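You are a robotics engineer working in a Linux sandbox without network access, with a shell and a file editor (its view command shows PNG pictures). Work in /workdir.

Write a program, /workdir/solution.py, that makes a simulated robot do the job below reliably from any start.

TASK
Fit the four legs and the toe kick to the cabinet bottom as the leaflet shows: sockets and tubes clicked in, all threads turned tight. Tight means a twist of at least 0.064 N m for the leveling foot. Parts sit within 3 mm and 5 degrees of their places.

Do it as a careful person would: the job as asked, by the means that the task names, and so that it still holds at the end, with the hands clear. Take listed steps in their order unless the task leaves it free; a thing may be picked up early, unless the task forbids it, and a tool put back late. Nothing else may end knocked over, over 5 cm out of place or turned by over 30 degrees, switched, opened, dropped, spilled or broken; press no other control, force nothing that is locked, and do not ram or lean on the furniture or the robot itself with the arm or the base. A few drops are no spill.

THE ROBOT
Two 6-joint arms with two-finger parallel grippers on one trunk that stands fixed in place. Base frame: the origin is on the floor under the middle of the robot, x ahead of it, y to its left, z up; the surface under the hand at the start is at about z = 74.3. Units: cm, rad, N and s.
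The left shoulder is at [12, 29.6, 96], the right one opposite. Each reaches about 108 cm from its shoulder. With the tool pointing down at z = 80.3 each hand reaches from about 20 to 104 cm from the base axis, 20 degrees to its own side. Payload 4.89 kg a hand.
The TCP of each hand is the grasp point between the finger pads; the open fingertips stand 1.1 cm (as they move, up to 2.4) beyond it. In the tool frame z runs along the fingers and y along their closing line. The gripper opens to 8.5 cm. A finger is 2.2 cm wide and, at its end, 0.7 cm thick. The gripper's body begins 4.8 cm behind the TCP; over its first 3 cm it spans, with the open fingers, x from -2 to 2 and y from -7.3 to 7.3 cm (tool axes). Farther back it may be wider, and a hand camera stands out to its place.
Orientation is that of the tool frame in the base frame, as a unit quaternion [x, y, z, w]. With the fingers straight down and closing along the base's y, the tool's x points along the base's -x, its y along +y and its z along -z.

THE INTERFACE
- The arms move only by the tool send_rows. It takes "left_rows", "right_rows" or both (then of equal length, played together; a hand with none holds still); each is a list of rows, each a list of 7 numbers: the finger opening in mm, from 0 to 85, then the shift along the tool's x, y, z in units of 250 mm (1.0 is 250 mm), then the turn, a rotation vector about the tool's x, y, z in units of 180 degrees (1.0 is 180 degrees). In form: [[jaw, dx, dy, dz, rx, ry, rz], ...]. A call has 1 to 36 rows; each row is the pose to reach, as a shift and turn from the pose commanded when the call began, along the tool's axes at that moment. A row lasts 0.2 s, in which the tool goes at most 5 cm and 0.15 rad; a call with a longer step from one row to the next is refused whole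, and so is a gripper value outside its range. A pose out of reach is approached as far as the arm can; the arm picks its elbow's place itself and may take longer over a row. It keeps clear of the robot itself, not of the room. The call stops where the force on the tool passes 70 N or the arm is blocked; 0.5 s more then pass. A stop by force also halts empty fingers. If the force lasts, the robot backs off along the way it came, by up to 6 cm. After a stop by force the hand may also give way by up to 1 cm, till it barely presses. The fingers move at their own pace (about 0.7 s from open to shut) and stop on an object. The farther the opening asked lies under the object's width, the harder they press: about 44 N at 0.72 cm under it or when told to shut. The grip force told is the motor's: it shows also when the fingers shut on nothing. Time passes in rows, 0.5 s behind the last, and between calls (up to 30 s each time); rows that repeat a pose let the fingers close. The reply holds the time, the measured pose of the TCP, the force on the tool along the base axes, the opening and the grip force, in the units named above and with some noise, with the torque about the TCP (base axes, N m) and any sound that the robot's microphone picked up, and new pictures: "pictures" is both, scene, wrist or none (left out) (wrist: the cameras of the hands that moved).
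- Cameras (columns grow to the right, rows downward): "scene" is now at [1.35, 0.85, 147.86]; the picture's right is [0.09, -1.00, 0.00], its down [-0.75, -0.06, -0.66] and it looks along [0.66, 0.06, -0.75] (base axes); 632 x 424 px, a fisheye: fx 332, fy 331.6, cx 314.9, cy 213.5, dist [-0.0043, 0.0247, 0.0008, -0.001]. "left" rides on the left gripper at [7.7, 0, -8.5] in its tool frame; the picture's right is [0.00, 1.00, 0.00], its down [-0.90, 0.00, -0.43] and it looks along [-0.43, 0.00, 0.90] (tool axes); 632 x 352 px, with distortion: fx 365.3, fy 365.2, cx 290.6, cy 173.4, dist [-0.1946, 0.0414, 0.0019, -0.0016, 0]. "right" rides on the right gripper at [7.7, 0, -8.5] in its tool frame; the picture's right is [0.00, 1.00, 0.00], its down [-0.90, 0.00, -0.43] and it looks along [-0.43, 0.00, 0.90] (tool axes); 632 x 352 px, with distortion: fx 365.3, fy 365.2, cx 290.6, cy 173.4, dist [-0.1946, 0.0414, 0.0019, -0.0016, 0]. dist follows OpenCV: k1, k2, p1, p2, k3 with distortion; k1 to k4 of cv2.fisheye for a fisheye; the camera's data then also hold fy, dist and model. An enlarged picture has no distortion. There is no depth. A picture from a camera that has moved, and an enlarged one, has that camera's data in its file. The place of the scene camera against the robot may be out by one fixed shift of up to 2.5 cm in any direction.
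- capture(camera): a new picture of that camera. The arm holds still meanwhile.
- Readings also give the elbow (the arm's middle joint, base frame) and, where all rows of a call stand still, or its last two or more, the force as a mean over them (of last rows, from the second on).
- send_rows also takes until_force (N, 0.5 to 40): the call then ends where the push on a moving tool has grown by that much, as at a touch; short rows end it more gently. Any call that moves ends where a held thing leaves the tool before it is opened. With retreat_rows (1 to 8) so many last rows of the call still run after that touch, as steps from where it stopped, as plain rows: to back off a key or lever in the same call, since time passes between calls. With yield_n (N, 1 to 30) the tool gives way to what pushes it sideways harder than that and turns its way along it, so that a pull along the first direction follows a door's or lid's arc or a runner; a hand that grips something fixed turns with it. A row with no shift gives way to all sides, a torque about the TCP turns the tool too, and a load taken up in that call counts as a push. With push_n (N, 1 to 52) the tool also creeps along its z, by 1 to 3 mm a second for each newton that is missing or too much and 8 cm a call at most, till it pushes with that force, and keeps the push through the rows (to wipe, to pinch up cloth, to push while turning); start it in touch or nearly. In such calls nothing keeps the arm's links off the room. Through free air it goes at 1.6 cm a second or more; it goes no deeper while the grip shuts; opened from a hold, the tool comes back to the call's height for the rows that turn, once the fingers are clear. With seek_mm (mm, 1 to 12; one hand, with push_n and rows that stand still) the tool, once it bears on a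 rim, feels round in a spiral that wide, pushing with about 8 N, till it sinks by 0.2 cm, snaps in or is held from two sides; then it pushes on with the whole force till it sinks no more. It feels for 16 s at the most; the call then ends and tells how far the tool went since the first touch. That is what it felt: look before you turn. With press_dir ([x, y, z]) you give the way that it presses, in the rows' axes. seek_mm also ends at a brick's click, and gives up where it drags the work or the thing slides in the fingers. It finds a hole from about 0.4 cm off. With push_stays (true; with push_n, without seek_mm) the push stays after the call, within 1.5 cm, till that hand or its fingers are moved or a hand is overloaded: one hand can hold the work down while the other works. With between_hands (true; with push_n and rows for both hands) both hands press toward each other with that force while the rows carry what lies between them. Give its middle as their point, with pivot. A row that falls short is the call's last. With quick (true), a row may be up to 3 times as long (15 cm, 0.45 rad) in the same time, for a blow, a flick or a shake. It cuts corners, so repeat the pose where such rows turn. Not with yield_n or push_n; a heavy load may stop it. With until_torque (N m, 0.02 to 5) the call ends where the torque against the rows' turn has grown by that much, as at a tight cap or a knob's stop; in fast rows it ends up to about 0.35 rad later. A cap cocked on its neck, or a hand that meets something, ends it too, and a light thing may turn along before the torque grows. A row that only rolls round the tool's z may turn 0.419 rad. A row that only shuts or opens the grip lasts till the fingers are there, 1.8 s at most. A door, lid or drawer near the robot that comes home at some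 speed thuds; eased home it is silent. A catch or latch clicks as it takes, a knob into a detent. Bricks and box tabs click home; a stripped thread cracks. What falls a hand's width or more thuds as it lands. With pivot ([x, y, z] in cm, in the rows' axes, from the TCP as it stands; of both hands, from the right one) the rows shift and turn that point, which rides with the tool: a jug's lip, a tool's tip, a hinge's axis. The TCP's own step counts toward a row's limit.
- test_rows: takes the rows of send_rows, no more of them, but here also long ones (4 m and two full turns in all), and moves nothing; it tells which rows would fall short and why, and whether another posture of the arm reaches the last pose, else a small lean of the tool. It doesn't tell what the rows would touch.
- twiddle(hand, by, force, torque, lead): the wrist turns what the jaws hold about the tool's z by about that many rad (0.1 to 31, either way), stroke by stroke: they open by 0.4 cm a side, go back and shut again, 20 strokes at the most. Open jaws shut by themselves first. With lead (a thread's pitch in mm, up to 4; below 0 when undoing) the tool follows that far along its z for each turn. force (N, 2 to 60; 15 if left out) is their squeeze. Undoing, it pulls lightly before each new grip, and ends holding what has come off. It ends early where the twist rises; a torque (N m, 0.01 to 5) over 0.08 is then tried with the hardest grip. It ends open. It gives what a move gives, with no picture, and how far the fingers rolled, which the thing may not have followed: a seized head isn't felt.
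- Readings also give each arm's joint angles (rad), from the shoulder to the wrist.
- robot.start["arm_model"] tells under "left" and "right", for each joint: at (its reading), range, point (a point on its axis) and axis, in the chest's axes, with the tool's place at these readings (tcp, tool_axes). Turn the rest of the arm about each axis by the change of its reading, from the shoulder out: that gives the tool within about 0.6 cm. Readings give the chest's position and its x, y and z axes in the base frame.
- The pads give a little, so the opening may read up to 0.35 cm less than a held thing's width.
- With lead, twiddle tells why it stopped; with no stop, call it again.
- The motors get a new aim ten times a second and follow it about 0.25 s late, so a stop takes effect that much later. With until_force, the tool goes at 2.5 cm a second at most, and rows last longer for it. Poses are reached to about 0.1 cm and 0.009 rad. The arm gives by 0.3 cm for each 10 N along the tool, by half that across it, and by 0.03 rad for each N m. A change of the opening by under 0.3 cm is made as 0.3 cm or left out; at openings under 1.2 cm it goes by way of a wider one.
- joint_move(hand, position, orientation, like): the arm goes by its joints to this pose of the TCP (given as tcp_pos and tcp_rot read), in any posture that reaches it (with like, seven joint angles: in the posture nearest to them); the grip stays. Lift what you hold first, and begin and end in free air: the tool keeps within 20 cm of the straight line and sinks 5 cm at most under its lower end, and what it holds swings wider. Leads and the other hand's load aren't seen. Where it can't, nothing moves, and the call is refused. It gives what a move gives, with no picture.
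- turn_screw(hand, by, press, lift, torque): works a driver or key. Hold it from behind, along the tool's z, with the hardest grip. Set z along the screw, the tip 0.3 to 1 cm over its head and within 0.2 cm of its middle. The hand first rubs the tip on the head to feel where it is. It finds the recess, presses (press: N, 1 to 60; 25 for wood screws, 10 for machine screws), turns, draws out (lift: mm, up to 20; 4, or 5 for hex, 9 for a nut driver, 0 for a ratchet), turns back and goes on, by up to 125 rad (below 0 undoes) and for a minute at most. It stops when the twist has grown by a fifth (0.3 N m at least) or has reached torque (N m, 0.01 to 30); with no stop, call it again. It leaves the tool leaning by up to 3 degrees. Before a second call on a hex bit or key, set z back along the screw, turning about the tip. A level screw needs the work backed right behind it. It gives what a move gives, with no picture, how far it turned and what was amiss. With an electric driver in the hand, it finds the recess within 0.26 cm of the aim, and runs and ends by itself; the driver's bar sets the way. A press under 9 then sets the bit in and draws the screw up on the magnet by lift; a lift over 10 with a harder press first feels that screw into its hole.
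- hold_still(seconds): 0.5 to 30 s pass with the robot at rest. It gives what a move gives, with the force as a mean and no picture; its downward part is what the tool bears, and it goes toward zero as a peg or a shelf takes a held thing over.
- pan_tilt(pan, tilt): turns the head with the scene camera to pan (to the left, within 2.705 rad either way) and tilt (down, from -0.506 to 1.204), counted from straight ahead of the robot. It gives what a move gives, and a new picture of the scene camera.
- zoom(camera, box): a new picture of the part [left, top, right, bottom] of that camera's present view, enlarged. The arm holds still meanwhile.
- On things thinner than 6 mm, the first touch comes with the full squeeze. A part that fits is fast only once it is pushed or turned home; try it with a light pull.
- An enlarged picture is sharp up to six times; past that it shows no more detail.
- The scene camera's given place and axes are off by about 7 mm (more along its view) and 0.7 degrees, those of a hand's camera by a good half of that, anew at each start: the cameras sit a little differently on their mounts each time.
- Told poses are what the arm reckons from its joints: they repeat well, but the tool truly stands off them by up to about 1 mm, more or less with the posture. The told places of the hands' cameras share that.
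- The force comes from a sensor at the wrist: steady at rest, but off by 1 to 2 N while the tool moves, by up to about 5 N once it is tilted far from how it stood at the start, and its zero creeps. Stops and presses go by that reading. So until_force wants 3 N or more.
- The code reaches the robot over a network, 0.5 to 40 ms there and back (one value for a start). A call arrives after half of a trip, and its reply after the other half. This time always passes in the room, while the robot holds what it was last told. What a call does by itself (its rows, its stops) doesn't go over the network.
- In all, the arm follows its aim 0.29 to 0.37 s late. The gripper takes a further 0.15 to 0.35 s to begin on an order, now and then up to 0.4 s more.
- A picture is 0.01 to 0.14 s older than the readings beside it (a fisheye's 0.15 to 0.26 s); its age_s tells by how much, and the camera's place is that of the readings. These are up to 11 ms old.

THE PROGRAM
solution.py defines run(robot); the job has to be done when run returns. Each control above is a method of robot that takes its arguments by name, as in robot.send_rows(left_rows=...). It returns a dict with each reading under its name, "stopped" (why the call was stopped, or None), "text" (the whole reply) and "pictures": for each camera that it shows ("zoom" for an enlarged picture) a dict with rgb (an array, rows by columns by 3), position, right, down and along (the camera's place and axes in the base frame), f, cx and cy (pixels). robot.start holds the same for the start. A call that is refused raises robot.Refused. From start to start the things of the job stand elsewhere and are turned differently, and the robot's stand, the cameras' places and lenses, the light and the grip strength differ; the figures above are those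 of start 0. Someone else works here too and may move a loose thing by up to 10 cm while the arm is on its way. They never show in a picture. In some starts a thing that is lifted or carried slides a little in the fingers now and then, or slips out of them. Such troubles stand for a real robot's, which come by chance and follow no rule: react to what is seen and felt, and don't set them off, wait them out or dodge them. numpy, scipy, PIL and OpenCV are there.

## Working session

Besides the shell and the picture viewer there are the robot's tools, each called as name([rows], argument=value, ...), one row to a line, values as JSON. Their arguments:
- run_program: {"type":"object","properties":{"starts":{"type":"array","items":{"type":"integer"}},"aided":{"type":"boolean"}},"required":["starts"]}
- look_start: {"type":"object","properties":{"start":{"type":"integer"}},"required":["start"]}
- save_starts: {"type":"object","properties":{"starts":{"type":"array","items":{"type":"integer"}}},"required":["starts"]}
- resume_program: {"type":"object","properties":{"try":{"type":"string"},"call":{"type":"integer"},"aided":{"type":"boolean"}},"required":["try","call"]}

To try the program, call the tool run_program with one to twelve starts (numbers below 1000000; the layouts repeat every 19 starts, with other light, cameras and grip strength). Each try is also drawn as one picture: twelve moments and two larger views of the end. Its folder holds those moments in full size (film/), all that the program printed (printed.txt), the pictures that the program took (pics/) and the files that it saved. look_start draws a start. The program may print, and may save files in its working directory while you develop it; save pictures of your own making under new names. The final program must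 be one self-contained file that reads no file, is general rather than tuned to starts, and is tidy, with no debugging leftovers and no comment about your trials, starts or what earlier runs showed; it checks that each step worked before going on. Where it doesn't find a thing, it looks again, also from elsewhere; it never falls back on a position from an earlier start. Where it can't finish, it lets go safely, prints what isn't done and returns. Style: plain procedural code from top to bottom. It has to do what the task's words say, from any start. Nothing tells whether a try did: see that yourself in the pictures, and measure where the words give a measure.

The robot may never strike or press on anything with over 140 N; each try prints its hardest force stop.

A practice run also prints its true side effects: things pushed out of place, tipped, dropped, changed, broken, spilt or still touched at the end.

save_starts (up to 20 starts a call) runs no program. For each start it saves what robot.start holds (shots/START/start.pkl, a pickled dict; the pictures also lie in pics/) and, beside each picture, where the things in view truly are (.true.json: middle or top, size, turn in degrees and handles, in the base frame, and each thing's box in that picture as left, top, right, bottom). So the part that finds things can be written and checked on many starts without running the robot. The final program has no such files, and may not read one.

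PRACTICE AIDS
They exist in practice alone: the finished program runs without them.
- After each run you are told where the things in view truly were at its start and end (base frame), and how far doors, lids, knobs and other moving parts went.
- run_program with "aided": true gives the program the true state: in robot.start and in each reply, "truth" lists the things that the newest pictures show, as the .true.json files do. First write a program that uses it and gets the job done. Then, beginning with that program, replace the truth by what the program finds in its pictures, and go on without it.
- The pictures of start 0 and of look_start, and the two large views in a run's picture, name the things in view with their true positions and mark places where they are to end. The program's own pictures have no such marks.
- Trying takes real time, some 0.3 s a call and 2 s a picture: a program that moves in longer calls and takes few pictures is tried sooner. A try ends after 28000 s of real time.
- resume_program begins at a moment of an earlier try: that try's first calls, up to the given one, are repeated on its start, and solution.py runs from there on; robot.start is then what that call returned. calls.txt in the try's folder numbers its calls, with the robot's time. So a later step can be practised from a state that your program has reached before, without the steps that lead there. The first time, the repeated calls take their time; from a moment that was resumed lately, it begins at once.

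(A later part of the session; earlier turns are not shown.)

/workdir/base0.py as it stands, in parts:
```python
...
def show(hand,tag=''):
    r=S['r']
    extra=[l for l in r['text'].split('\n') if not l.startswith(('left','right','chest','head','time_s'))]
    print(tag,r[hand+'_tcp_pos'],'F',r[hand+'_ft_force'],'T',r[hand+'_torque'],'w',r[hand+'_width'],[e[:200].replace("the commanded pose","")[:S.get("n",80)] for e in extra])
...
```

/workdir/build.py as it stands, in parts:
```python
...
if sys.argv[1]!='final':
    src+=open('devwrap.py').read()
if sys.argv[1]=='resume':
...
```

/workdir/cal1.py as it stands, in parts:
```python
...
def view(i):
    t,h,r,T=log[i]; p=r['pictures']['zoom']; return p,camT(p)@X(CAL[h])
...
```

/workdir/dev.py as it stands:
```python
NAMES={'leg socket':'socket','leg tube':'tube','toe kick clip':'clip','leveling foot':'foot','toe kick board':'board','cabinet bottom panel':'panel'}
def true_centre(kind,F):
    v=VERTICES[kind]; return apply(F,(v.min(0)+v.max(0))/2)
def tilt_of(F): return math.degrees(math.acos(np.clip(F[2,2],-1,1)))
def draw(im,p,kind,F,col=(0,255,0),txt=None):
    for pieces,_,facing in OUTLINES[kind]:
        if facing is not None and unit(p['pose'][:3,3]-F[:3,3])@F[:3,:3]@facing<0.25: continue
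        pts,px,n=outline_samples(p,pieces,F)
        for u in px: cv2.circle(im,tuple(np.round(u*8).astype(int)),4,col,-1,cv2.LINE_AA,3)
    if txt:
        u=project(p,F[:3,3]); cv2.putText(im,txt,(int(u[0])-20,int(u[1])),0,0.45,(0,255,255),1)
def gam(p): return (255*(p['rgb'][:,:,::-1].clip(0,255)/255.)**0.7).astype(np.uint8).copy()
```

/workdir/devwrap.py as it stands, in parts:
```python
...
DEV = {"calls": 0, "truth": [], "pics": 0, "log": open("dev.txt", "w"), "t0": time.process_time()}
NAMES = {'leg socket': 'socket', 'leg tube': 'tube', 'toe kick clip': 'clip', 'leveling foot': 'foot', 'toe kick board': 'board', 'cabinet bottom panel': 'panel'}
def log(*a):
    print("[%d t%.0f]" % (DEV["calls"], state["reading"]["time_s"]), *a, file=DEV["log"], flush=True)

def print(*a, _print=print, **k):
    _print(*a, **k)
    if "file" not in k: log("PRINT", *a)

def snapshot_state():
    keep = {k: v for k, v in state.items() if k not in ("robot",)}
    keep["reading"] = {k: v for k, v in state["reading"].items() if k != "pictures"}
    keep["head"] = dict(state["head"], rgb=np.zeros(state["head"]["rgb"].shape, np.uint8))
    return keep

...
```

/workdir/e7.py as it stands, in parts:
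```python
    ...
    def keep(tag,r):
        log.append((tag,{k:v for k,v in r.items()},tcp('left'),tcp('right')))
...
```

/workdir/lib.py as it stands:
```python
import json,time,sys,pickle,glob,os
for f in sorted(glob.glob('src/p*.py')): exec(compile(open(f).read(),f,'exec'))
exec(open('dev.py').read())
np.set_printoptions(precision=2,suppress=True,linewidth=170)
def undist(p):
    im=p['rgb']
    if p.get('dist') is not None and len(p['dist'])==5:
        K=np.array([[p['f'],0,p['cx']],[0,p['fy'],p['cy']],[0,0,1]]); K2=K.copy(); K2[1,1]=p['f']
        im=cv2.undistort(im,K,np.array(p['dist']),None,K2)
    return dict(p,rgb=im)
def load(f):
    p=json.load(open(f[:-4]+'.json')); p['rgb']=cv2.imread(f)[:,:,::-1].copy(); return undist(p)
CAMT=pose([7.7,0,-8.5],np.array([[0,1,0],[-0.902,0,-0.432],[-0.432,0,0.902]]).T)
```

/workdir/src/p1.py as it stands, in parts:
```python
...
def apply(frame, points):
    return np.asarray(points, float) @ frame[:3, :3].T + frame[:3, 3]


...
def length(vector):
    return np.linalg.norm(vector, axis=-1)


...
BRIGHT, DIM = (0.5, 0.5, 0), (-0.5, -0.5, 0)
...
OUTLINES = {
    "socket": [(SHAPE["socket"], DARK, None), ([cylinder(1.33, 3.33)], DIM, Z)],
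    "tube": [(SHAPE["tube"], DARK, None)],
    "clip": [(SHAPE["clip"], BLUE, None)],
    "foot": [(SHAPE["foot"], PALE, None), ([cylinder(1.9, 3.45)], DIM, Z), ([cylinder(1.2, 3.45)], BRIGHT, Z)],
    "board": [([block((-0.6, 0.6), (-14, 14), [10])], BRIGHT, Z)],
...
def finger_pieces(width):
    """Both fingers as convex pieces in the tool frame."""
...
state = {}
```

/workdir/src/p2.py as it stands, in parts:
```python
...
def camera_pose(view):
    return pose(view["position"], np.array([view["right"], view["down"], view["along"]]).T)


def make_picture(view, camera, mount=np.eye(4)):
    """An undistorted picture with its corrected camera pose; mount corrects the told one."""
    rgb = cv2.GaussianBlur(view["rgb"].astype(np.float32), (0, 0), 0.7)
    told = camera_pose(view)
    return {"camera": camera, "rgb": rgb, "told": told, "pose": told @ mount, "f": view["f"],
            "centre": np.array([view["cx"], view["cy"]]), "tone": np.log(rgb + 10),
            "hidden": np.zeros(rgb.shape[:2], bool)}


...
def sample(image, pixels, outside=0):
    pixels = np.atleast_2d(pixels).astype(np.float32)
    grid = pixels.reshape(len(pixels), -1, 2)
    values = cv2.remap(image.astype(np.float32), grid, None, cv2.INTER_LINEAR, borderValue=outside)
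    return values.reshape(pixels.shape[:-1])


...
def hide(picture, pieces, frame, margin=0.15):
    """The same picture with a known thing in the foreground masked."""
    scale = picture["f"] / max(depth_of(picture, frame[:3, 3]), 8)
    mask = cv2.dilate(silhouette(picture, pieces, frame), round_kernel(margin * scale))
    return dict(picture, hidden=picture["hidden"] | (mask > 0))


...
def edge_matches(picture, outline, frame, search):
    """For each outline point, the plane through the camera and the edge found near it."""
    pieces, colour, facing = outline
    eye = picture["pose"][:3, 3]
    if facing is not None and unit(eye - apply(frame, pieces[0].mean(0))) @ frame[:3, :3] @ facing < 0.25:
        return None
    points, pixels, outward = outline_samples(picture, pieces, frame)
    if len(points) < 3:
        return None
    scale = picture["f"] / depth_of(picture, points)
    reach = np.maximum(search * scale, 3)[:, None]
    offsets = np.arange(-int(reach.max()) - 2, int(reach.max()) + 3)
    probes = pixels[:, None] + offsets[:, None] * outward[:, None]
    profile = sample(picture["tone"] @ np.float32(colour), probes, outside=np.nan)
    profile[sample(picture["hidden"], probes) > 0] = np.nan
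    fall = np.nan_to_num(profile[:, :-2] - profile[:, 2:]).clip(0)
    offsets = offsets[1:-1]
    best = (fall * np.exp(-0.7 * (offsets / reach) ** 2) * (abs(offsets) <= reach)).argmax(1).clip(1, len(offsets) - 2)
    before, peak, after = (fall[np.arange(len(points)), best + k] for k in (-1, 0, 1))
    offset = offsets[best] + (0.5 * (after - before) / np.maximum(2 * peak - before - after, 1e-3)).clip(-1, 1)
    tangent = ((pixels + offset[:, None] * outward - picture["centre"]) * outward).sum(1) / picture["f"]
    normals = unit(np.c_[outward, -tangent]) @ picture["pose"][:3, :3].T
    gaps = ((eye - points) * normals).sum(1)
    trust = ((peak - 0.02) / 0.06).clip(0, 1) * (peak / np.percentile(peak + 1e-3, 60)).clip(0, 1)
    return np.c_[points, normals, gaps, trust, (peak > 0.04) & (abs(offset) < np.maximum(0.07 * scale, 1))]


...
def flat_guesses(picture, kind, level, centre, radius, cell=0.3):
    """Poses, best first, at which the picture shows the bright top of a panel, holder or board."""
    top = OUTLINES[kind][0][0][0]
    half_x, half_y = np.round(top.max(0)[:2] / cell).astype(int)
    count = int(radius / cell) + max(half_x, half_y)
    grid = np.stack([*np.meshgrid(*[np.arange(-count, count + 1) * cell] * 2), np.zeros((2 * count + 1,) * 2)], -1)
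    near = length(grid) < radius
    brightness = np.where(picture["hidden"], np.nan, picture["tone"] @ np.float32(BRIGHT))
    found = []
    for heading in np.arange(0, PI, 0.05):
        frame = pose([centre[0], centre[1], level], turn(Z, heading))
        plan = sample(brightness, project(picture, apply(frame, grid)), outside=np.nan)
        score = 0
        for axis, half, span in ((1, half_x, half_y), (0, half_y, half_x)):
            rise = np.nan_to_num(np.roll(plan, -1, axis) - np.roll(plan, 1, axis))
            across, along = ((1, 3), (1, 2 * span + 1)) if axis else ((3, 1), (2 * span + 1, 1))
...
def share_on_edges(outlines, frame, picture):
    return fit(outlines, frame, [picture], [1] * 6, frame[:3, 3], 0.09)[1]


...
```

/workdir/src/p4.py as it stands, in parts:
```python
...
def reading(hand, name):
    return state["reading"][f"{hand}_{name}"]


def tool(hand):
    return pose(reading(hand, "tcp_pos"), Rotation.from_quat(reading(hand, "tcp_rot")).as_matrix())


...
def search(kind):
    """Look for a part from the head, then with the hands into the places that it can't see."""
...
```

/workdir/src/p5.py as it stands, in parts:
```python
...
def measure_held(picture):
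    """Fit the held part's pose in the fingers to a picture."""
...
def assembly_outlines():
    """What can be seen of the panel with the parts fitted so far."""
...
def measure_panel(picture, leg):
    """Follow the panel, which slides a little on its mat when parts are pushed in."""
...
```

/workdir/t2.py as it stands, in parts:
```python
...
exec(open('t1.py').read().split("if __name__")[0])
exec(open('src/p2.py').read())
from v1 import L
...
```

```bash
cd /workdir && cat > show.sh <<'EOF'
#!/bin/bash
# usage: show.sh run from to
grep -v "  saw\|push_n': \(12\|25\)" runs/$1/dev.txt | sed -e 's/send_rows//' -e "s/stopped in row [0-9]* ([a-z]* hand): //" -e "s/the force on the tool changed by as much as was asked.*/TOUCH/" -e "s/the [a-z]* tool went since the first touch/went/" -e "s/, 'press_dir': ''//" -e "s/it sank and bears again, or is held from two sides/SANK/" -e 's/  */ /g' | awk -v a=$2 -v b=$3 '{n=substr($1,2)+0; if(n>=a&&n<=b) print}' | cut -c1-210
EOF
chmod +x show.sh; ./show.sh 011_start0 128 400 | grep -v "plan\|picked\|until_force': 7"
```

```text
[128 t302] ======== install tube (9.2, 9.8) cpu 25
[137 t329] held tube share 0.81 moved [ 0.56 -0.07 -0.32] [ 0. -2.6 7.9] [79.97 16.69 86.31] err[ 0.27 -0.01 -0.19] tilt46/44 yaw160.9/149.0
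[137 t329] panel share 0.67 moved [0.01 0.01 0. ] -0.0040 [71.39 0.64 75.23] err[0.09 0.04 0.03] tilt0/0 yaw-0.7/-90.0
[141 t337] l {'until_force': 4} [79.64 10.79 85.13] F [0.0, -0.1, 1.2] T [-0.07, -0.04, 0.07] w 3.39 ["TOUCH
[142 t356] l {'push_n': 10, 'seek_mm': 4} [79.96 10.54 83.71] F [-4.8, 6.5, 7.2] T [0.25, 0.08, 0.11] w 3.39 ['went: [0.34, -0.27, 0.02]']
[142 t356] entered: off goal [ 0.35 -0.28 0.13]
[145 t361] l {'push_n': 38} [79.84 10.6 83.56] F [-9.7, 8.2, 38.2] T [0.04, 0.09, 0.16] w 3.39 ['heard: snap']
[148 t364] let go at [9.66 9.31 0.78]
[149 t366] ======== install tube (-5.2, -9.8) cpu 27
[158 t392] held tube share 0.84 moved [ 0.11 -0.05 -0.33] [-0. 1.2 4.6] [65.28 -2.78 86.27] err[ 0.28 -0.08 -0.23] tilt50/49 yaw157.1/148.0
[158 t392] panel share 0.61 moved [ 0.07 -0.18 0. ] 0.0048 [71.46 0.46 75.24] err[0.16 0.06 0.04] tilt0/0 yaw-0.4/-91.0
[160 t397] l {'until_force': 4} [65.2 -8.66 85.04] F [-0.5, -0.2, 1.6] T [-0.06, 0.02, 0.07] w 3.39 ["TOUCH
[161 t417] l {'push_n': 10, 'seek_mm': 4} [65. -8.21 83.62] F [-2.3, -0.6, 9.9] T [-0.04, 0.11, 0.12] w 3.35 ['went: [-0.21, 0.47, -0.03]']
[161 t417] entered: off goal [-0.15 0.42 0.18]
[165 t423] let go at [-5.43 -9.32 0.84]
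[166 t425] ======== install tube (-5.2, 9.8) cpu 29
[174 t441] held tube share 0.93 moved [ 0.77 -0.11 -0.48] [-0.7 -2.4 0.1] [84.96 29.02 80.22] err[ 0.16 0.02 -0.18] tilt92/90 yaw-18.6/52.0
[176 t448] l {'until_force': 3.5} [65.95 1.37 78.63] F [-0.2, -0.3, 1.3] T [-0.05, -0.01, 0.02] w 3.35 ["TOUCH
[176 t448] let go at [-10.73 -2.1 1.55]
[184 t466] held tube share 0.77 moved [ 0.33 -0.06 -0.39] [ 0.1 -0. 6.7] [63.7 16.26 86.17] err[ 0.3 0.06 -0.23] tilt51/51 yaw175.5/152.0
[184 t466] panel share 0.60 moved [-0.1 0.57 0. ] -0.0144 [71.35 1.03 75.24] err[0.15 0.13 0.04] tilt0/0 yaw-1.2/-91.0
[186 t472] l {'until_force': 4} [65.16 11.23 84.98] F [-0.3, -0.2, 1.6] T [-0.04, 0.05, 0.11] w 3.35 []
[186 t472] entered: off goal [ 0.08 -0.04 1.15]
[189 t477] l {'push_n': 38} [65.12 11.24 83.84] F [2.1, 1.2, 37.6] T [-0.09, 0.04, 0.04] w 3.35 ['heard: snap']
[191 t480] let go at [-4.76 9.84 0.85]
[192 t482] ======== install clip (-5.2, -9.8) cpu 33
[203 t510] held clip share 0.85 moved [-0.08 0.01 0.23] [-3.2 3.2 0.2] [60.63 -6.09 95.09] err[0.13 0.01 0.29] tilt4/0 yaw0.1/-90.0
[203 t510] panel share 0.48 moved [-0.14 -0.06 -0. ] -0.0060 [71.22 0.97 75.24] err[0.02 0.07 0.04] tilt0/0 yaw-1.6/-91.0
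[206 t516] r {'until_force': 4} [65.72 -8.84 86.92] F [-3.0, -0.9, 1.6] T [-0.08, 0.08, 0.02] w 4.29 []
[206 t516] entered: off goal [-0.01 -0.05 6.04]
[207 t518] r {'push_n': 8} [65.72 -8.81 86.31] F [-1.6, -3.1, 2.1] T [-0.09, 0.09, 0.04] w 4.29 []
[207 t518] PRINT the clip stuck on the tube; trying again
[209 t519] held clip share 0.99 moved [ 0.11 0.14 -0.18] [ 4. -3.8 -1.1] [65.02 -8.62 88.44] err[ 0.12 -0.02 0.04] tilt6/5 yaw-2.4/-91.0
[211 t525] r {'until_force': 3.5} [73.23 0.86 78.52] F [-0.1, -0.4, 1.3] T [0.07, -0.01, 0.03] w 4.29 ["TOUCH
[211 t525] let go at [ 2.02 -0.04 0.04]
[225 t558] held clip share 0.92 moved [0.01 0.12 0. ] [ 1.4 -1.9 0.2] [61.14 -4.89 94.78] err[ 0.14 0.11 -0.02] tilt2/0 yaw0.5/-89.0
[225 t558] panel share 0.61 moved [ 0.15 0.01 -0. ] 0.0005 [71.37 0.98 75.24] err[0.17 0.08 0.04] tilt0/0 yaw-1.5/-91.0
[229 t564] r {'until_force': 4} [65.95 -8.75 87.78] F [0.1, 0.1, 0.9] T [0.02, 0.07, 0.02] w 4.33 ["TOUCH
[230 t589] r {'push_n': 10, 'seek_mm': 4} [65.52 -9.08 81.13] F [9.4, 1.4, 8.3] T [0.06, -0.13, 0.09] w 4.29 ['went: [-0.4, -0.34, -0.1]']
[230 t589] entered: off goal [-0.48 -0.36 0.01]
[231 t590] let go at [-5.99 -9.99 2.6 ]
[232 t592] ======== install clip (-5.2, 9.8) cpu 43
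[241 t616] held clip share 0.88 moved [-0.01 0.04 -0.16] [ 0.1 -0.1 -0.3] [60.85 14. 94.1 ] err[ 0.05 -0. 0.1 ] tilt0/1 yaw-0.6/-90.0
[241 t616] panel share 0.67 moved [-0.24 -0.33 -0. ] -0.0066 [71.13 0.66 75.23] err[0.23 0.06 0.03] tilt0/0 yaw-1.9/-92.0
[243 t620] r {'until_force': 4} [66.12 10.51 88.37] F [-0.6, 0.2, 1.8] T [-0.04, -0.08, 0.02] w 4.33 ["TOUCH
[244 t628] r {'push_n': 10, 'seek_mm': 4} [65.93 10.34 81.51] F [-0.3, -0.9, 2.5] T [0.16, -0.08, 0.03] w 4.29 ['went: [-0.2, -0.19, -6.82]', 'SANK']
[244 t628] entered: off goal [-0.19 -0.17 0.08]
[244 t628] let go at [-5.03 9.84 2.68]
[245 t630] ======== install foot (9.2, -9.8) cpu 44
[252 t647] held foot share 0.88 moved [ 0. 0.08 -0.08] [-0.2 0.1 2.1] [77.36 -4.81 94.02] err[ 0.16 -0.01 -0.08] tilt0/0 yaw2.0/-59.0
[252 t647] panel share 0.58 moved [-0.12 -0.09 -0. ] 0.0029 [71.01 0.57 75.23] err[ 0.11 -0.03 0.03] tilt0/0 yaw-1.8/-92.0
[255 t653] r {'until_force': 4} [79.82 -9.61 88.54] F [-0.5, -0.2, 1.5] T [0.24, 0.01, 0.0] w 5.03 []
[255 t653] entered: off goal [-0.05 -0. 1.32]
[256 t655] r {'push_n': 4} [79.83 -9.66 88.48] F [-0.8, -0.7, 5.2] T [0.06, -0.04, 0.04] w 5.03 []
[256 t655] let go at [ 8.92 -10.22 8.71]
[260 t732] twiddle r {'hand': 'right', 'by': 25, 'torque': 0.11, 'lead': 4} [79.76 -9.68 87.29] F [0.1, -0.1, 0.9] T [0.03, 0.02, 0.02] w 7.37 ['fingers rolled: 18.5', 'strokes: 7']
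[261 t760] twiddle r {'hand': 'right', 'by': 25, 'torque': 0.11, 'lead': 4} [79.71 -9.71 87.28] F [-0.5, 0.5, 0.3] T [-0.04, -0.07, 0.0] w 7.37 ['fingers rolled: 2.286', 'strokes: 3', 'stopped: the twist at the
[261 t760] ======== install foot (9.2, 9.8) cpu 47
[271 t787] held foot share 0.95 moved [-0.03 0.08 0.04] [ 0.1 0.5 -0. ] [77.99 5.66 93.57] err[0.09 0.06 0.07] tilt1/1 yaw14.6/-72.0
[271 t787] panel share 0.51 moved [-0. 0.09 0.01] -0.0207 [71.01 0.66 75.24] err[0.11 0.06 0.04] tilt0/0 yaw-2.9/-93.0
[273 t791] l {'until_force': 4} [80.65 9.91 89.11] F [0.6, -0.8, 0.3] T [0.08, 0.12, 0.0] w 4.99 ["TOUCH
[274 t809] l {'push_n': 6, 'seek_mm': 4} [80.81 9.95 89.11] F [4.8, -6.4, 5.1] T [0.18, 0.0, 0.02] w 4.99 ['went: [0.16, 0.05, 0.0]']
[274 t809] entered: off goal [0.06 0.06 1.4 ]
[275 t811] l {'push_n': 4} [80.72 9.99 89.06] F [3.6, -6.1, 3.2] T [0.09, -0.08, 0.01] w 4.99 []
[275 t811] let go at [9.75 9.4 8.8 ]
[279 t888] twiddle l {'hand': 'left', 'by': 25, 'torque': 0.11, 'lead': 4} [80.67 10. 87.5 ] F [0.5, -0.6, 0.8] T [0.05, 0.08, -0.01] w 7.37 ['fingers rolled: 18.151', 'strokes: 7']
[280 t915] twiddle l {'hand': 'left', 'by': 25, 'torque': 0.11, 'lead': 4} [80.64 10.09 87.32] F [0.5, -0.9, 0.1] T [0.08, 0.08, -0.01] w 7.29 ['fingers rolled: 2.199', 'strokes: 3', 'stopped: the twist at the 
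[280 t915] ======== install foot (-5.2, -9.8) cpu 50
[288 t937] held foot share 0.94 moved [ 0.06 0.04 -0.05] [-0.2 -0.2 3.4] [ 65.39 -14. 94.23] err[ 0.09 -0. -0.07] tilt1/1 yaw33.0/-33.0
[288 t937] panel share 0.43 moved [0.01 0.1 0. ] -0.0147 [71.03 0.75 75.24] err[0.13 0.05 0.04] tilt0/0 yaw-3.8/-93.0
[290 t942] r {'until_force': 4} [65.11 -8.79 88.47] F [-0.1, -1.0, 1.6] T [0.1, -0.01, 0.0] w 5.07 ["TOUCH
[291 t947] r {'push_n': 6, 'seek_mm': 4} [65.09 -8.84 88.47] F [0.3, 0.9, 1.7] T [-0.02, 0.02, 0.01] w 5.07 ['went: [-0.03, -0.05, 0.0]', 'SANK']
[291 t947] entered: off goal [-0.04 -0.08 1.32]
[292 t949] r {'push_n': 4} [65.07 -8.81 88.4 ] F [0.8, 0.2, 3.6] T [0.02, 0.03, 0.0] w 5.07 []
[292 t949] let go at [-5.83 -9.57 8.7 ]
[295 t1024] twiddle r {'hand': 'right', 'by': 25, 'torque': 0.11, 'lead': 4} [65.07 -8.85 87.29] F [-0.6, 0.2, 1.2] T [0.01, -0.11, -0.01] w 7.41 ['fingers rolled: 18.5', 'strokes: 7']
[296 t1051] twiddle r {'hand': 'right', 'by': 25, 'torque': 0.11, 'lead': 4} [65.06 -8.8 87.24] F [-0.2, -0.1, 0.1] T [0.04, -0.05, -0.03] w 7.41 ['fingers rolled: 2.199', 'strokes: 3', 'stopped: the twist at t
[296 t1051] ======== install foot (-5.2, 9.8) cpu 52
[304 t1071] held foot share 0.95 moved [-0.19 -0.06 -0.21] [-0.1 1.2 3.3] [ 72.86 -31.82 80.61] err[-0.04 -0.02 -0.09] tilt50/49 yaw166.7/-35.0
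[307 t1080] r {'until_force': 3.5} [62.78 1. 79.94] F [-0.4, -2.1, 0.4] T [0.2, -0.17, 0.27] w 4.99 ["TOUCH
[307 t1080] let go at [-6.98 0.42 -0.12]
[318 t1108] held foot share 0.98 moved [0.04 0.03 0.01] [-0.2 0.6 2.3] [62.07 8.25 94.19] err[ 0.07 0.05 -0.01] tilt1/2 yaw2.3/0.0
[318 t1108] panel share 0.50 moved [-0.04 -0.02 0. ] -0.0042 [70.99 0.73 75.24] err[0.19 0.03 0.04] tilt0/0 yaw-4.0/-94.0
[320 t1112] l {'until_force': 4} [66.33 10.86 88.51] F [-0.2, -0.8, 1.2] T [0.11, 0.06, -0.01] w 5.07 ["TOUCH
[321 t1118] l {'push_n': 6, 'seek_mm': 4} [66.29 10.86 88.5 ] F [0.7, -0.6, 1.8] T [0.07, 0.09, -0.01] w 5.07 ['went: [-0.04, 0.0, 0.0]', 'SANK']
[321 t1118] entered: off goal [-0.1 0.01 1.38]
[322 t1120] l {'push_n': 4} [66.31 10.9 88.42] F [0.4, -4.0, 2.7] T [0.1, 0.08, 0.01] w 5.07 []
[322 t1120] let go at [-4.57 10.08 8.75]
[326 t1198] twiddle l {'hand': 'left', 'by': 25, 'torque': 0.11, 'lead': 4} [66.33 10.85 87.35] F [0.5, -0.6, 0.6] T [0.05, 0.08, 0.01] w 7.41 ['fingers rolled: 18.151', 'strokes: 7']
[327 t1226] twiddle l {'hand': 'left', 'by': 25, 'torque': 0.11, 'lead': 4} [66.35 10.88 87.3 ] F [0.8, -0.2, 1.1] T [-0.01, 0.13, 0.01] w 7.37 ['fingers rolled: 2.199', 'strokes: 3', 'stopped: the twist at the
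[328 t1230] PRINT END calls 328 time 1230.1 cpu 56 fitted 14
```

```bash
cd /workdir && cat > ov.py <<'EOF'
import sys,glob,cv2,numpy as np
d=sys.argv[1]; ims=[]
for t in sys.argv[2:]:
    n,tag=t.split('_'); ims.append(cv2.imread(glob.glob(f'runs/{d}/o{int(n):04d}_{tag}*.jpg')[0]))
h=max(i.shape[0] for i in ims); ims=[np.pad(i,((0,h-i.shape[0]),(0,0),(0,0))) for i in ims]
if len(ims)%2: ims.append(ims[0]*0)
cv2.imwrite('tmp/a.png',np.vstack([np.hstack(ims[i:i+2]) for i in range(0,len(ims),2)]))
EOF
python3 ov.py 011_start0 100_held 100_panel 158_held 158_panel 203_panel 288_panel; ls runs/011_start0/pics | head -5; ls runs/011_start0 | grep parts | tr '\n' ' '
```

```text
000_left.json
000_left.png
000_right.json
000_right.png
000_scene.json
o0034_parts.jpg o0035_parts.jpg o0036_parts.jpg o0039_parts.jpg o0060_parts.jpg o0077_parts.jpg o0095_parts.jpg o0112_parts.jpg o0131_parts.jpg o0152_parts.jpg o0169_parts.jpg o0179_parts.jpg o0197_parts.jpg o0215_parts.jpg o0216_parts.jpg o0217_parts.jpg o0220_parts.jpg o0235_parts.jpg o0247_parts.jpg o0266_parts.jpg o0283_parts.jpg o0299_parts.jpg o0313_parts.jpg 
```

View /workdir/tmp/a.png

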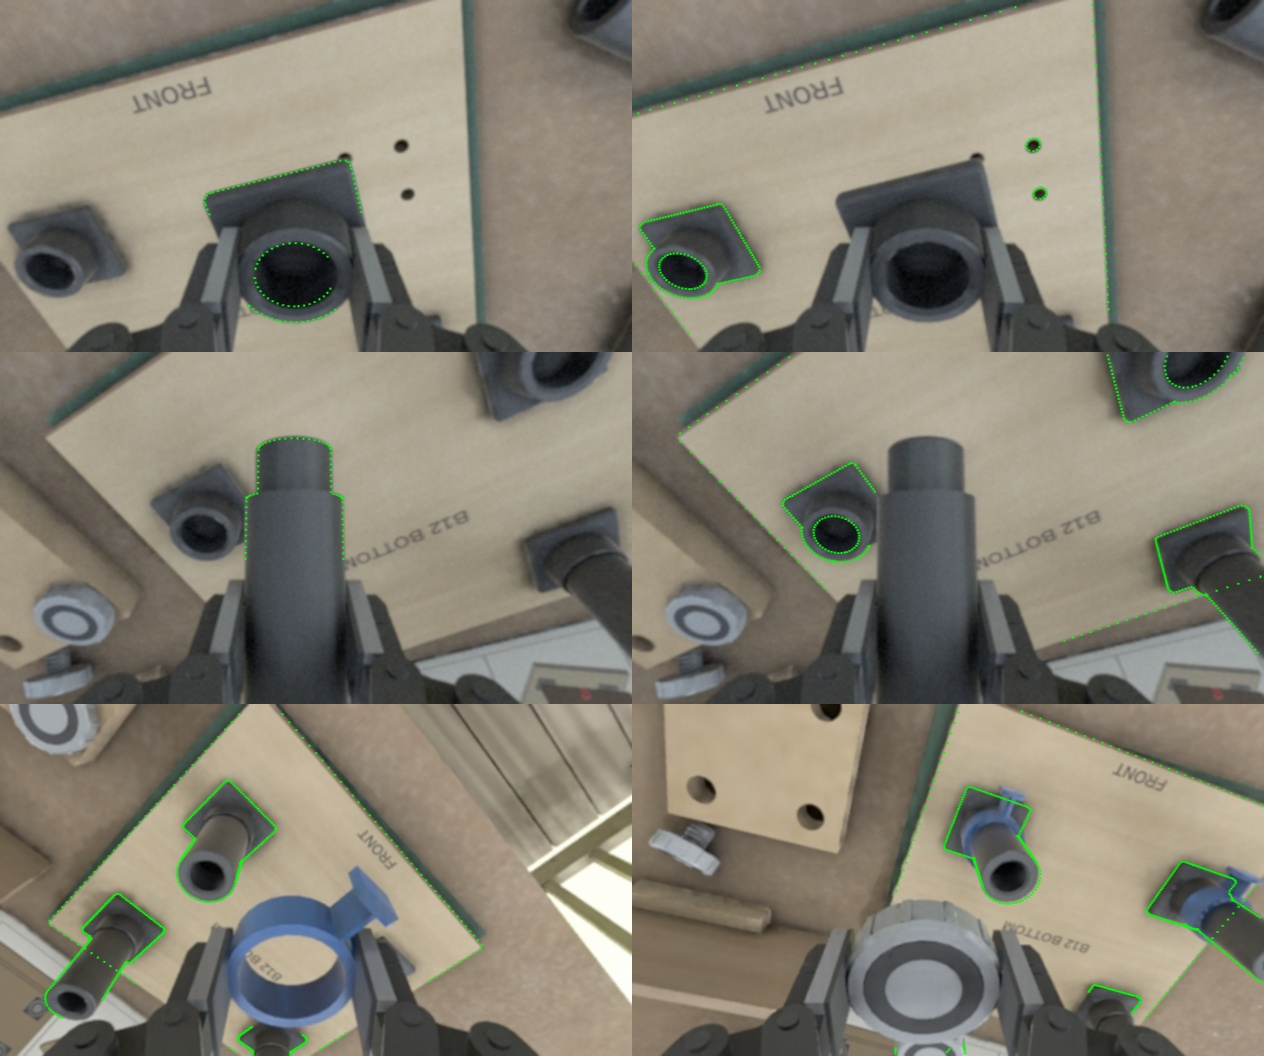

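```bash
cd /workdir && python3 - <<'EOF'
s=open('devwrap.py').read()
s=s.replace('''    keep["reading"] = {k: v for k, v in state["reading"].items() if k != "pictures"}''','''    keep["reading"] = {k: v for k, v in state["reading"].items() if k != "pictures"}
    keep["truth"] = DEV["truth"]''')
open('devwrap.py','w').write(s)
s=open('src/p2.py').read()
s=s.replace('''"centre": np.array([view["cx"], view["cy"]]), "tone": np.log(rgb + 10),
''','''"centre": np.array([view["cx"], view["cy"]]), "glow": cv2.GaussianBlur(rgb, (0, 0), 5) + 10,
''')
s=s.replace('''    values = cv2.remap(image.astype(np.float32), grid, None, cv2.INTER_LINEAR, borderValue=outside)
    return values.reshape(pixels.shape[:-1])''','''    values = cv2.remap(np.asarray(image, np.float32), grid, None, cv2.INTER_LINEAR, borderValue=(outside,) * 3)
    return values.reshape(pixels.shape[:-1] + image.shape[2:])''')
s=s.replace('''    profile = sample(picture["tone"] @ np.float32(colour), probes, outside=np.nan)
    profile[sample(picture["hidden"], probes) > 0] = np.nan
    fall = np.nan_to_num(profile[:, :-2] - profile[:, 2:]).clip(0)
''','''    profile, glow = sample(picture["rgb"], probes, outside=np.nan), sample(picture["glow"], probes[:, 1:-1], outside=1)
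    profile[sample(picture["hidden"], probes) > 0] = np.nan
    fall = np.nan_to_num((profile[:, :-2] - profile[:, 2:]) / glow @ colour).clip(0)
''')
s=s.replace('''picture["tone"] @ np.float32(BRIGHT))''','''np.log(picture["rgb"] + 10) @ np.float32(BRIGHT))''')
open('src/p2.py','w').write(s)
EOF
cat > rep.py <<'EOF'
exec(open('lib.py').read())
import zlib,re
def states(run):
    f=open(f'runs/{run}/states.pkl','rb'); S=[]
    try:
        while True: S.append(pickle.load(f))
    except EOFError: pass
    return S
def restore(s):
    state.clear(); state.update(pickle.loads(zlib.decompress(s[2])))
def picture_at(run,n):
    f=sorted(glob.glob(f'runs/{run}/pics/{n:03d}_*.png'))[0]; cam=f.split('_')[-1][:-4]
    if cam=='zoom': return make_picture(load(f),'scene',state['mount']['scene'])
    return hide(make_picture(load(f),cam,state['mount'][cam]),finger_pieces(reading(cam,'width')),tool(cam),0.25)
def nearest_truth(kind,F):
    c=true_centre(kind,F) if kind!='panel' else apply(F,[0,0,-0.9])
    T=[t for t in state.get('truth',[]) if NAMES.get(t['name'])==kind]
    if not T: return c*np.nan,None
    t=min(T,key=lambda t:length(c-t['centre'])); return c-t['centre'],t
EOF
cat > t12.py <<'EOF'
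exec(open('rep.py').read())
run='011_start0'; lines=open(f'runs/{run}/dev.txt').read().split('\n')
for s in states(run):
    if s[1]!='held': continue
    restore(s); p=picture_at(run,s[0]); h=state['held']
    l=[l for l in lines if l.startswith(f'[{s[0]} ') and ' held ' in l][0]
    m=re.search(r'\[([^\[\]]*)\] err\[([^\]]*)\]',l); est,err=(np.array(g.split(),float) for g in m.groups())
    t0=time.time(); p2=measure_held(p); F=tool(h['hand'])@h['pose']; e=true_centre(h['kind'],F)-(est-err)
    out='%d %s old %s new %s tool %s sh %.2f'%(s[0],h['kind'],err,e,tool(h['hand'])[:3,:3].T@(e-[0.1,0.05,0.03]),share_on_edges(OUTLINES[h['kind']],F,p))
    l=[l for l in lines if l.startswith(f'[{s[0]} ') and ' panel share' in l]
    if l:
        m=re.search(r'\[([^\[\]]*)\] err\[([^\]]*)\]',l[0]); est,err=(np.array(g.split(),float) for g in m.groups())
        measure_panel(p2,(0,0)); out+=' | panel %s %s sh %.2f'%(err[:2],(state['panel'][:3,3]-(est-err))[:2],share_on_edges(assembly_outlines(),state['panel'],p2))
    print(out)
EOF
python3 t12.py
```

```text
Traceback (most recent call last):
  File "/workdir/t12.py", line 8, in <module>
    t0=time.time(); p2=measure_held(p); F=tool(h['hand'])@h['pose']; e=true_centre(h['kind'],F)-(est-err)
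                       ~~~~~~~~~~~~^^^
  File "src/p5.py", line 65, in measure_held
    raise Failed(f"the {kind} doesn't sit in the fingers as it should")
Failed: the socket doesn't sit in the fingers as it should
```

```bash
cd /workdir && ls runs/011_start0/pics | grep png | head -24 | tr '\n' ' '; sed -n 1,3p runs/011_start0/calls.txt; sed -n 40,46p runs/011_start0/calls.txt | cut -c1-120
```

```text
000_left.png 000_right.png 000_scene.png 003_scene.png 004_zoom.png 005_scene.png 006_zoom.png 007_zoom.png 010_left.png 012_left.png 015_left.png 017_left.png 020_left.png 027_right.png 030_right.png 032_right.png 035_right.png 037_right.png 040_zoom.png 041_zoom.png 042_zoom.png 043_zoom.png 044_zoom.png 049_right.png 1 1.9 s send_rows
2 4.7 s send_rows
3 5.8 s pan_tilt
40 90.4 s send_rows
41 92.9 s send_rows
42 95.0 s send_rows
43 99.2 s send_rows
44 99.2 s capture
45 101.4 s send_rows
46 102.5 s send_rows
```

```bash
cd /workdir && python3 - <<'EOF'
s=open('rep.py').read()
s=s.replace('''    f=sorted(glob.glob(f'runs/{run}/pics/{n:03d}_*.png'))[0]; cam''','''    calls=[int(l.split()[0]) for l in open(f'runs/{run}/calls.txt') if l.split()[-1] in ('capture','zoom','pan_tilt')]
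    files=sorted((f for f in glob.glob(f'runs/{run}/pics/*.png') if '/000_' not in f),key=lambda f:int(f.split('/')[-1].split('_')[0]))
    f=dict(zip(calls[::-1],files[::-1]))[n]; cam''')
open('rep.py','w').write(s)
EOF
python3 t12.py
```

```text
44 socket old [ 0.27  0.18 -0.26] new [ 0.23  0.14 -0.19] tool [-0.16 -0.03  0.22] sh 0.84 | panel [0.12 0.05] [0.11 0.05] sh 1.00
65 socket old [ 0.19  0.12 -0.06] new [0.14 0.11 0.  ] tool [-0.04  0.06  0.03] sh 0.83 | panel [0.04 0.12] [0.03 0.09] sh 1.00
82 socket old [ 0.22 -0.   -0.05] new [0.17 0.03 0.02] tool [-0.07  0.01  0.01] sh 0.83 | panel [0.05 0.06] [0.06 0.05] sh 0.81
100 socket old [ 0.19  0.03 -0.21] new [ 0.13  0.05 -0.15] tool [-0.03  0.01  0.18] sh 0.93 | panel [0.03 0.1 ] [0.08 0.07] sh 0.73
118 tube old [ 0.27 -0.1  -0.23] new [ 0.22 -0.07 -0.15] tool [-0.14 -0.04  0.2 ] sh 0.84 | panel [0.08 0.02] [0.09 0.02] sh 0.78
137 tube old [ 0.27 -0.01 -0.19] new [ 0.22  0.01 -0.12] tool [-0.1   0.03  0.17] sh 0.75 | panel [0.09 0.04] [0.09 0.02] sh 0.74
158 tube old [ 0.28 -0.08 -0.23] new [ 0.25 -0.05 -0.18] tool [-0.15 -0.02  0.23] sh 0.78 | panel [0.16 0.06] [0.17 0.07] sh 0.69
174 tube old [ 0.16  0.02 -0.18] new [ 0.13  0.03 -0.08] tool [-0.02 -0.01  0.11] sh 0.93
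184 tube old [ 0.3   0.06 -0.23] new [ 0.26  0.07 -0.18] tool [-0.12  0.06  0.23] sh 0.81 | panel [0.15 0.13] [0.12 0.1 ] sh 0.63
203 clip old [0.13 0.01 0.29] new [0.15 0.08 0.04] tool [-0.06 -0.02 -0.01] sh 1.00 | panel [0.02 0.07] [0.13 0.1 ] sh 0.68
209 clip old [ 0.12 -0.02  0.04] new [ 0.11 -0.04  0.08] tool [ 0.05 -0.07 -0.05] sh 1.00
225 clip old [ 0.14  0.11 -0.02] new [0.12 0.08 0.03] tool [-0.03  0.02  0.  ] sh 0.89 | panel [0.17 0.08] [0.16 0.11] sh 0.80
241 clip old [ 0.05 -0.    0.1 ] new [ 0.03 -0.02  0.14] tool [ 0.08 -0.02 -0.12] sh 0.94 | panel [0.23 0.06] [0.2  0.03] sh 0.79
252 foot old [ 0.16 -0.01 -0.08] new [ 0.16 -0.   -0.08] tool [-0.04 -0.07  0.11] sh 0.90 | panel [ 0.11 -0.03] [ 0.12 -0.02] sh 0.68
271 foot old [0.09 0.06 0.07] new [0.1  0.06 0.06] tool [ 0.    0.01 -0.03] sh 0.95 | panel [0.11 0.06] [0.12 0.04] sh 0.64
288 foot old [ 0.09 -0.   -0.07] new [ 0.09 -0.   -0.08] tool [ 0.03 -0.05  0.11] sh 0.94 | panel [0.13 0.05] [0.15 0.05] sh 0.47
304 foot old [-0.04 -0.02 -0.09] new [-0.04 -0.02 -0.09] tool [-0.13  0.11  0.1 ] sh 0.96
318 foot old [ 0.07  0.05 -0.01] new [ 0.08  0.05 -0.  ] tool [ 0.02 -0.02  0.03] sh 0.99 | panel [0.19 0.03] [0.21 0.05] sh 0.64
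```

```bash
cd /workdir && cp src/p2.py tmp/p2.bak && python3 - <<'EOF'
s=open('src/p2.py').read()
s=s.replace('''"centre": np.array([view["cx"], view["cy"]]), "glow": cv2.GaussianBlur(rgb, (0, 0), 5) + 10,
''','''"centre": np.array([view["cx"], view["cy"]]), "light": light, "glow": 2 * cv2.GaussianBlur(light, (0, 0), 5) + 1200,
''')
s=s.replace('''    told = camera_pose(view)
''','''    light, told = cv2.GaussianBlur(view["rgb"].astype(np.float32) ** 2, (0, 0), 0.7), camera_pose(view)
''')
s=s.replace('sample(picture["rgb"], probes, outside=np.nan), sample','sample(picture["light"], probes, outside=np.nan), sample')
open('src/p2.py','w').write(s)
EOF
python3 t12.py | cut -d' ' -f1,2,3- | sed 's/old \[[^]]*\] //'
```

```text
44 socket new [ 0.19  0.1  -0.12] tool [-0.1  -0.03  0.15] sh 0.84 | panel [0.12 0.05] [0.11 0.06] sh 1.00
65 socket new [0.08 0.09 0.06] tool [ 0.02  0.04 -0.03] sh 0.84 | panel [0.04 0.12] [0.06 0.09] sh 0.98
82 socket new [0.12 0.05 0.1 ] tool [-0.01  0.01 -0.07] sh 0.78 | panel [0.05 0.06] [0.08 0.05] sh 0.85
100 socket new [ 0.06  0.06 -0.07] tool [0.04 0.   0.1 ] sh 0.85 | panel [0.03 0.1 ] [0.11 0.06] sh 0.73
118 tube new [ 0.17 -0.04 -0.07] tool [-0.09 -0.04  0.11] sh 0.85 | panel [0.08 0.02] [0.09 0.02] sh 0.84
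137 tube new [ 0.19  0.03 -0.04] tool [-0.07  0.03  0.09] sh 0.71 | panel [0.09 0.04] [0.1 0. ] sh 0.80
158 tube new [ 0.21 -0.02 -0.1 ] tool [-0.11 -0.01  0.15] sh 0.75 | panel [0.16 0.06] [0.17 0.07] sh 0.72
174 tube new [ 0.1   0.03 -0.07] tool [ 0.   -0.02  0.1 ] sh 0.93
184 tube new [ 0.23  0.07 -0.14] tool [-0.09  0.06  0.18] sh 0.78 | panel [0.15 0.13] [0.1  0.08] sh 0.69
203 clip new [0.14 0.05 0.08] tool [-0.03 -0.02 -0.05] sh 1.00 | panel [0.02 0.07] [0.11 0.11] sh 0.77
209 clip new [ 0.1  -0.04  0.12] tool [ 0.05 -0.07 -0.09] sh 0.99
225 clip new [0.08 0.04 0.09] tool [ 0.02 -0.   -0.06] sh 0.88 | panel [0.17 0.08] [0.13 0.11] sh 0.83
241 clip new [ 0.02 -0.02  0.11] tool [ 0.09 -0.03 -0.1 ] sh 0.89 | panel [0.23 0.06] [0.15 0.01] sh 0.90
252 foot new [ 0.14 -0.01 -0.06] tool [-0.02 -0.06  0.09] sh 0.91 | panel [ 0.11 -0.03] [ 0.14 -0.  ] sh 0.80
271 foot new [0.11 0.06 0.06] tool [-0.01  0.02 -0.03] sh 0.97 | panel [0.11 0.06] [0.12 0.04] sh 0.69
288 foot new [ 0.09 -0.   -0.08] tool [ 0.03 -0.05  0.11] sh 0.94 | panel [0.13 0.05] [0.11 0.03] sh 0.59
304 foot new [-0.03 -0.02 -0.09] tool [-0.12  0.11  0.1 ] sh 0.96
318 foot new [ 0.07  0.05 -0.  ] tool [ 0.02 -0.02  0.03] sh 0.99 | panel [0.19 0.03] [0.22 0.06] sh 0.67
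```

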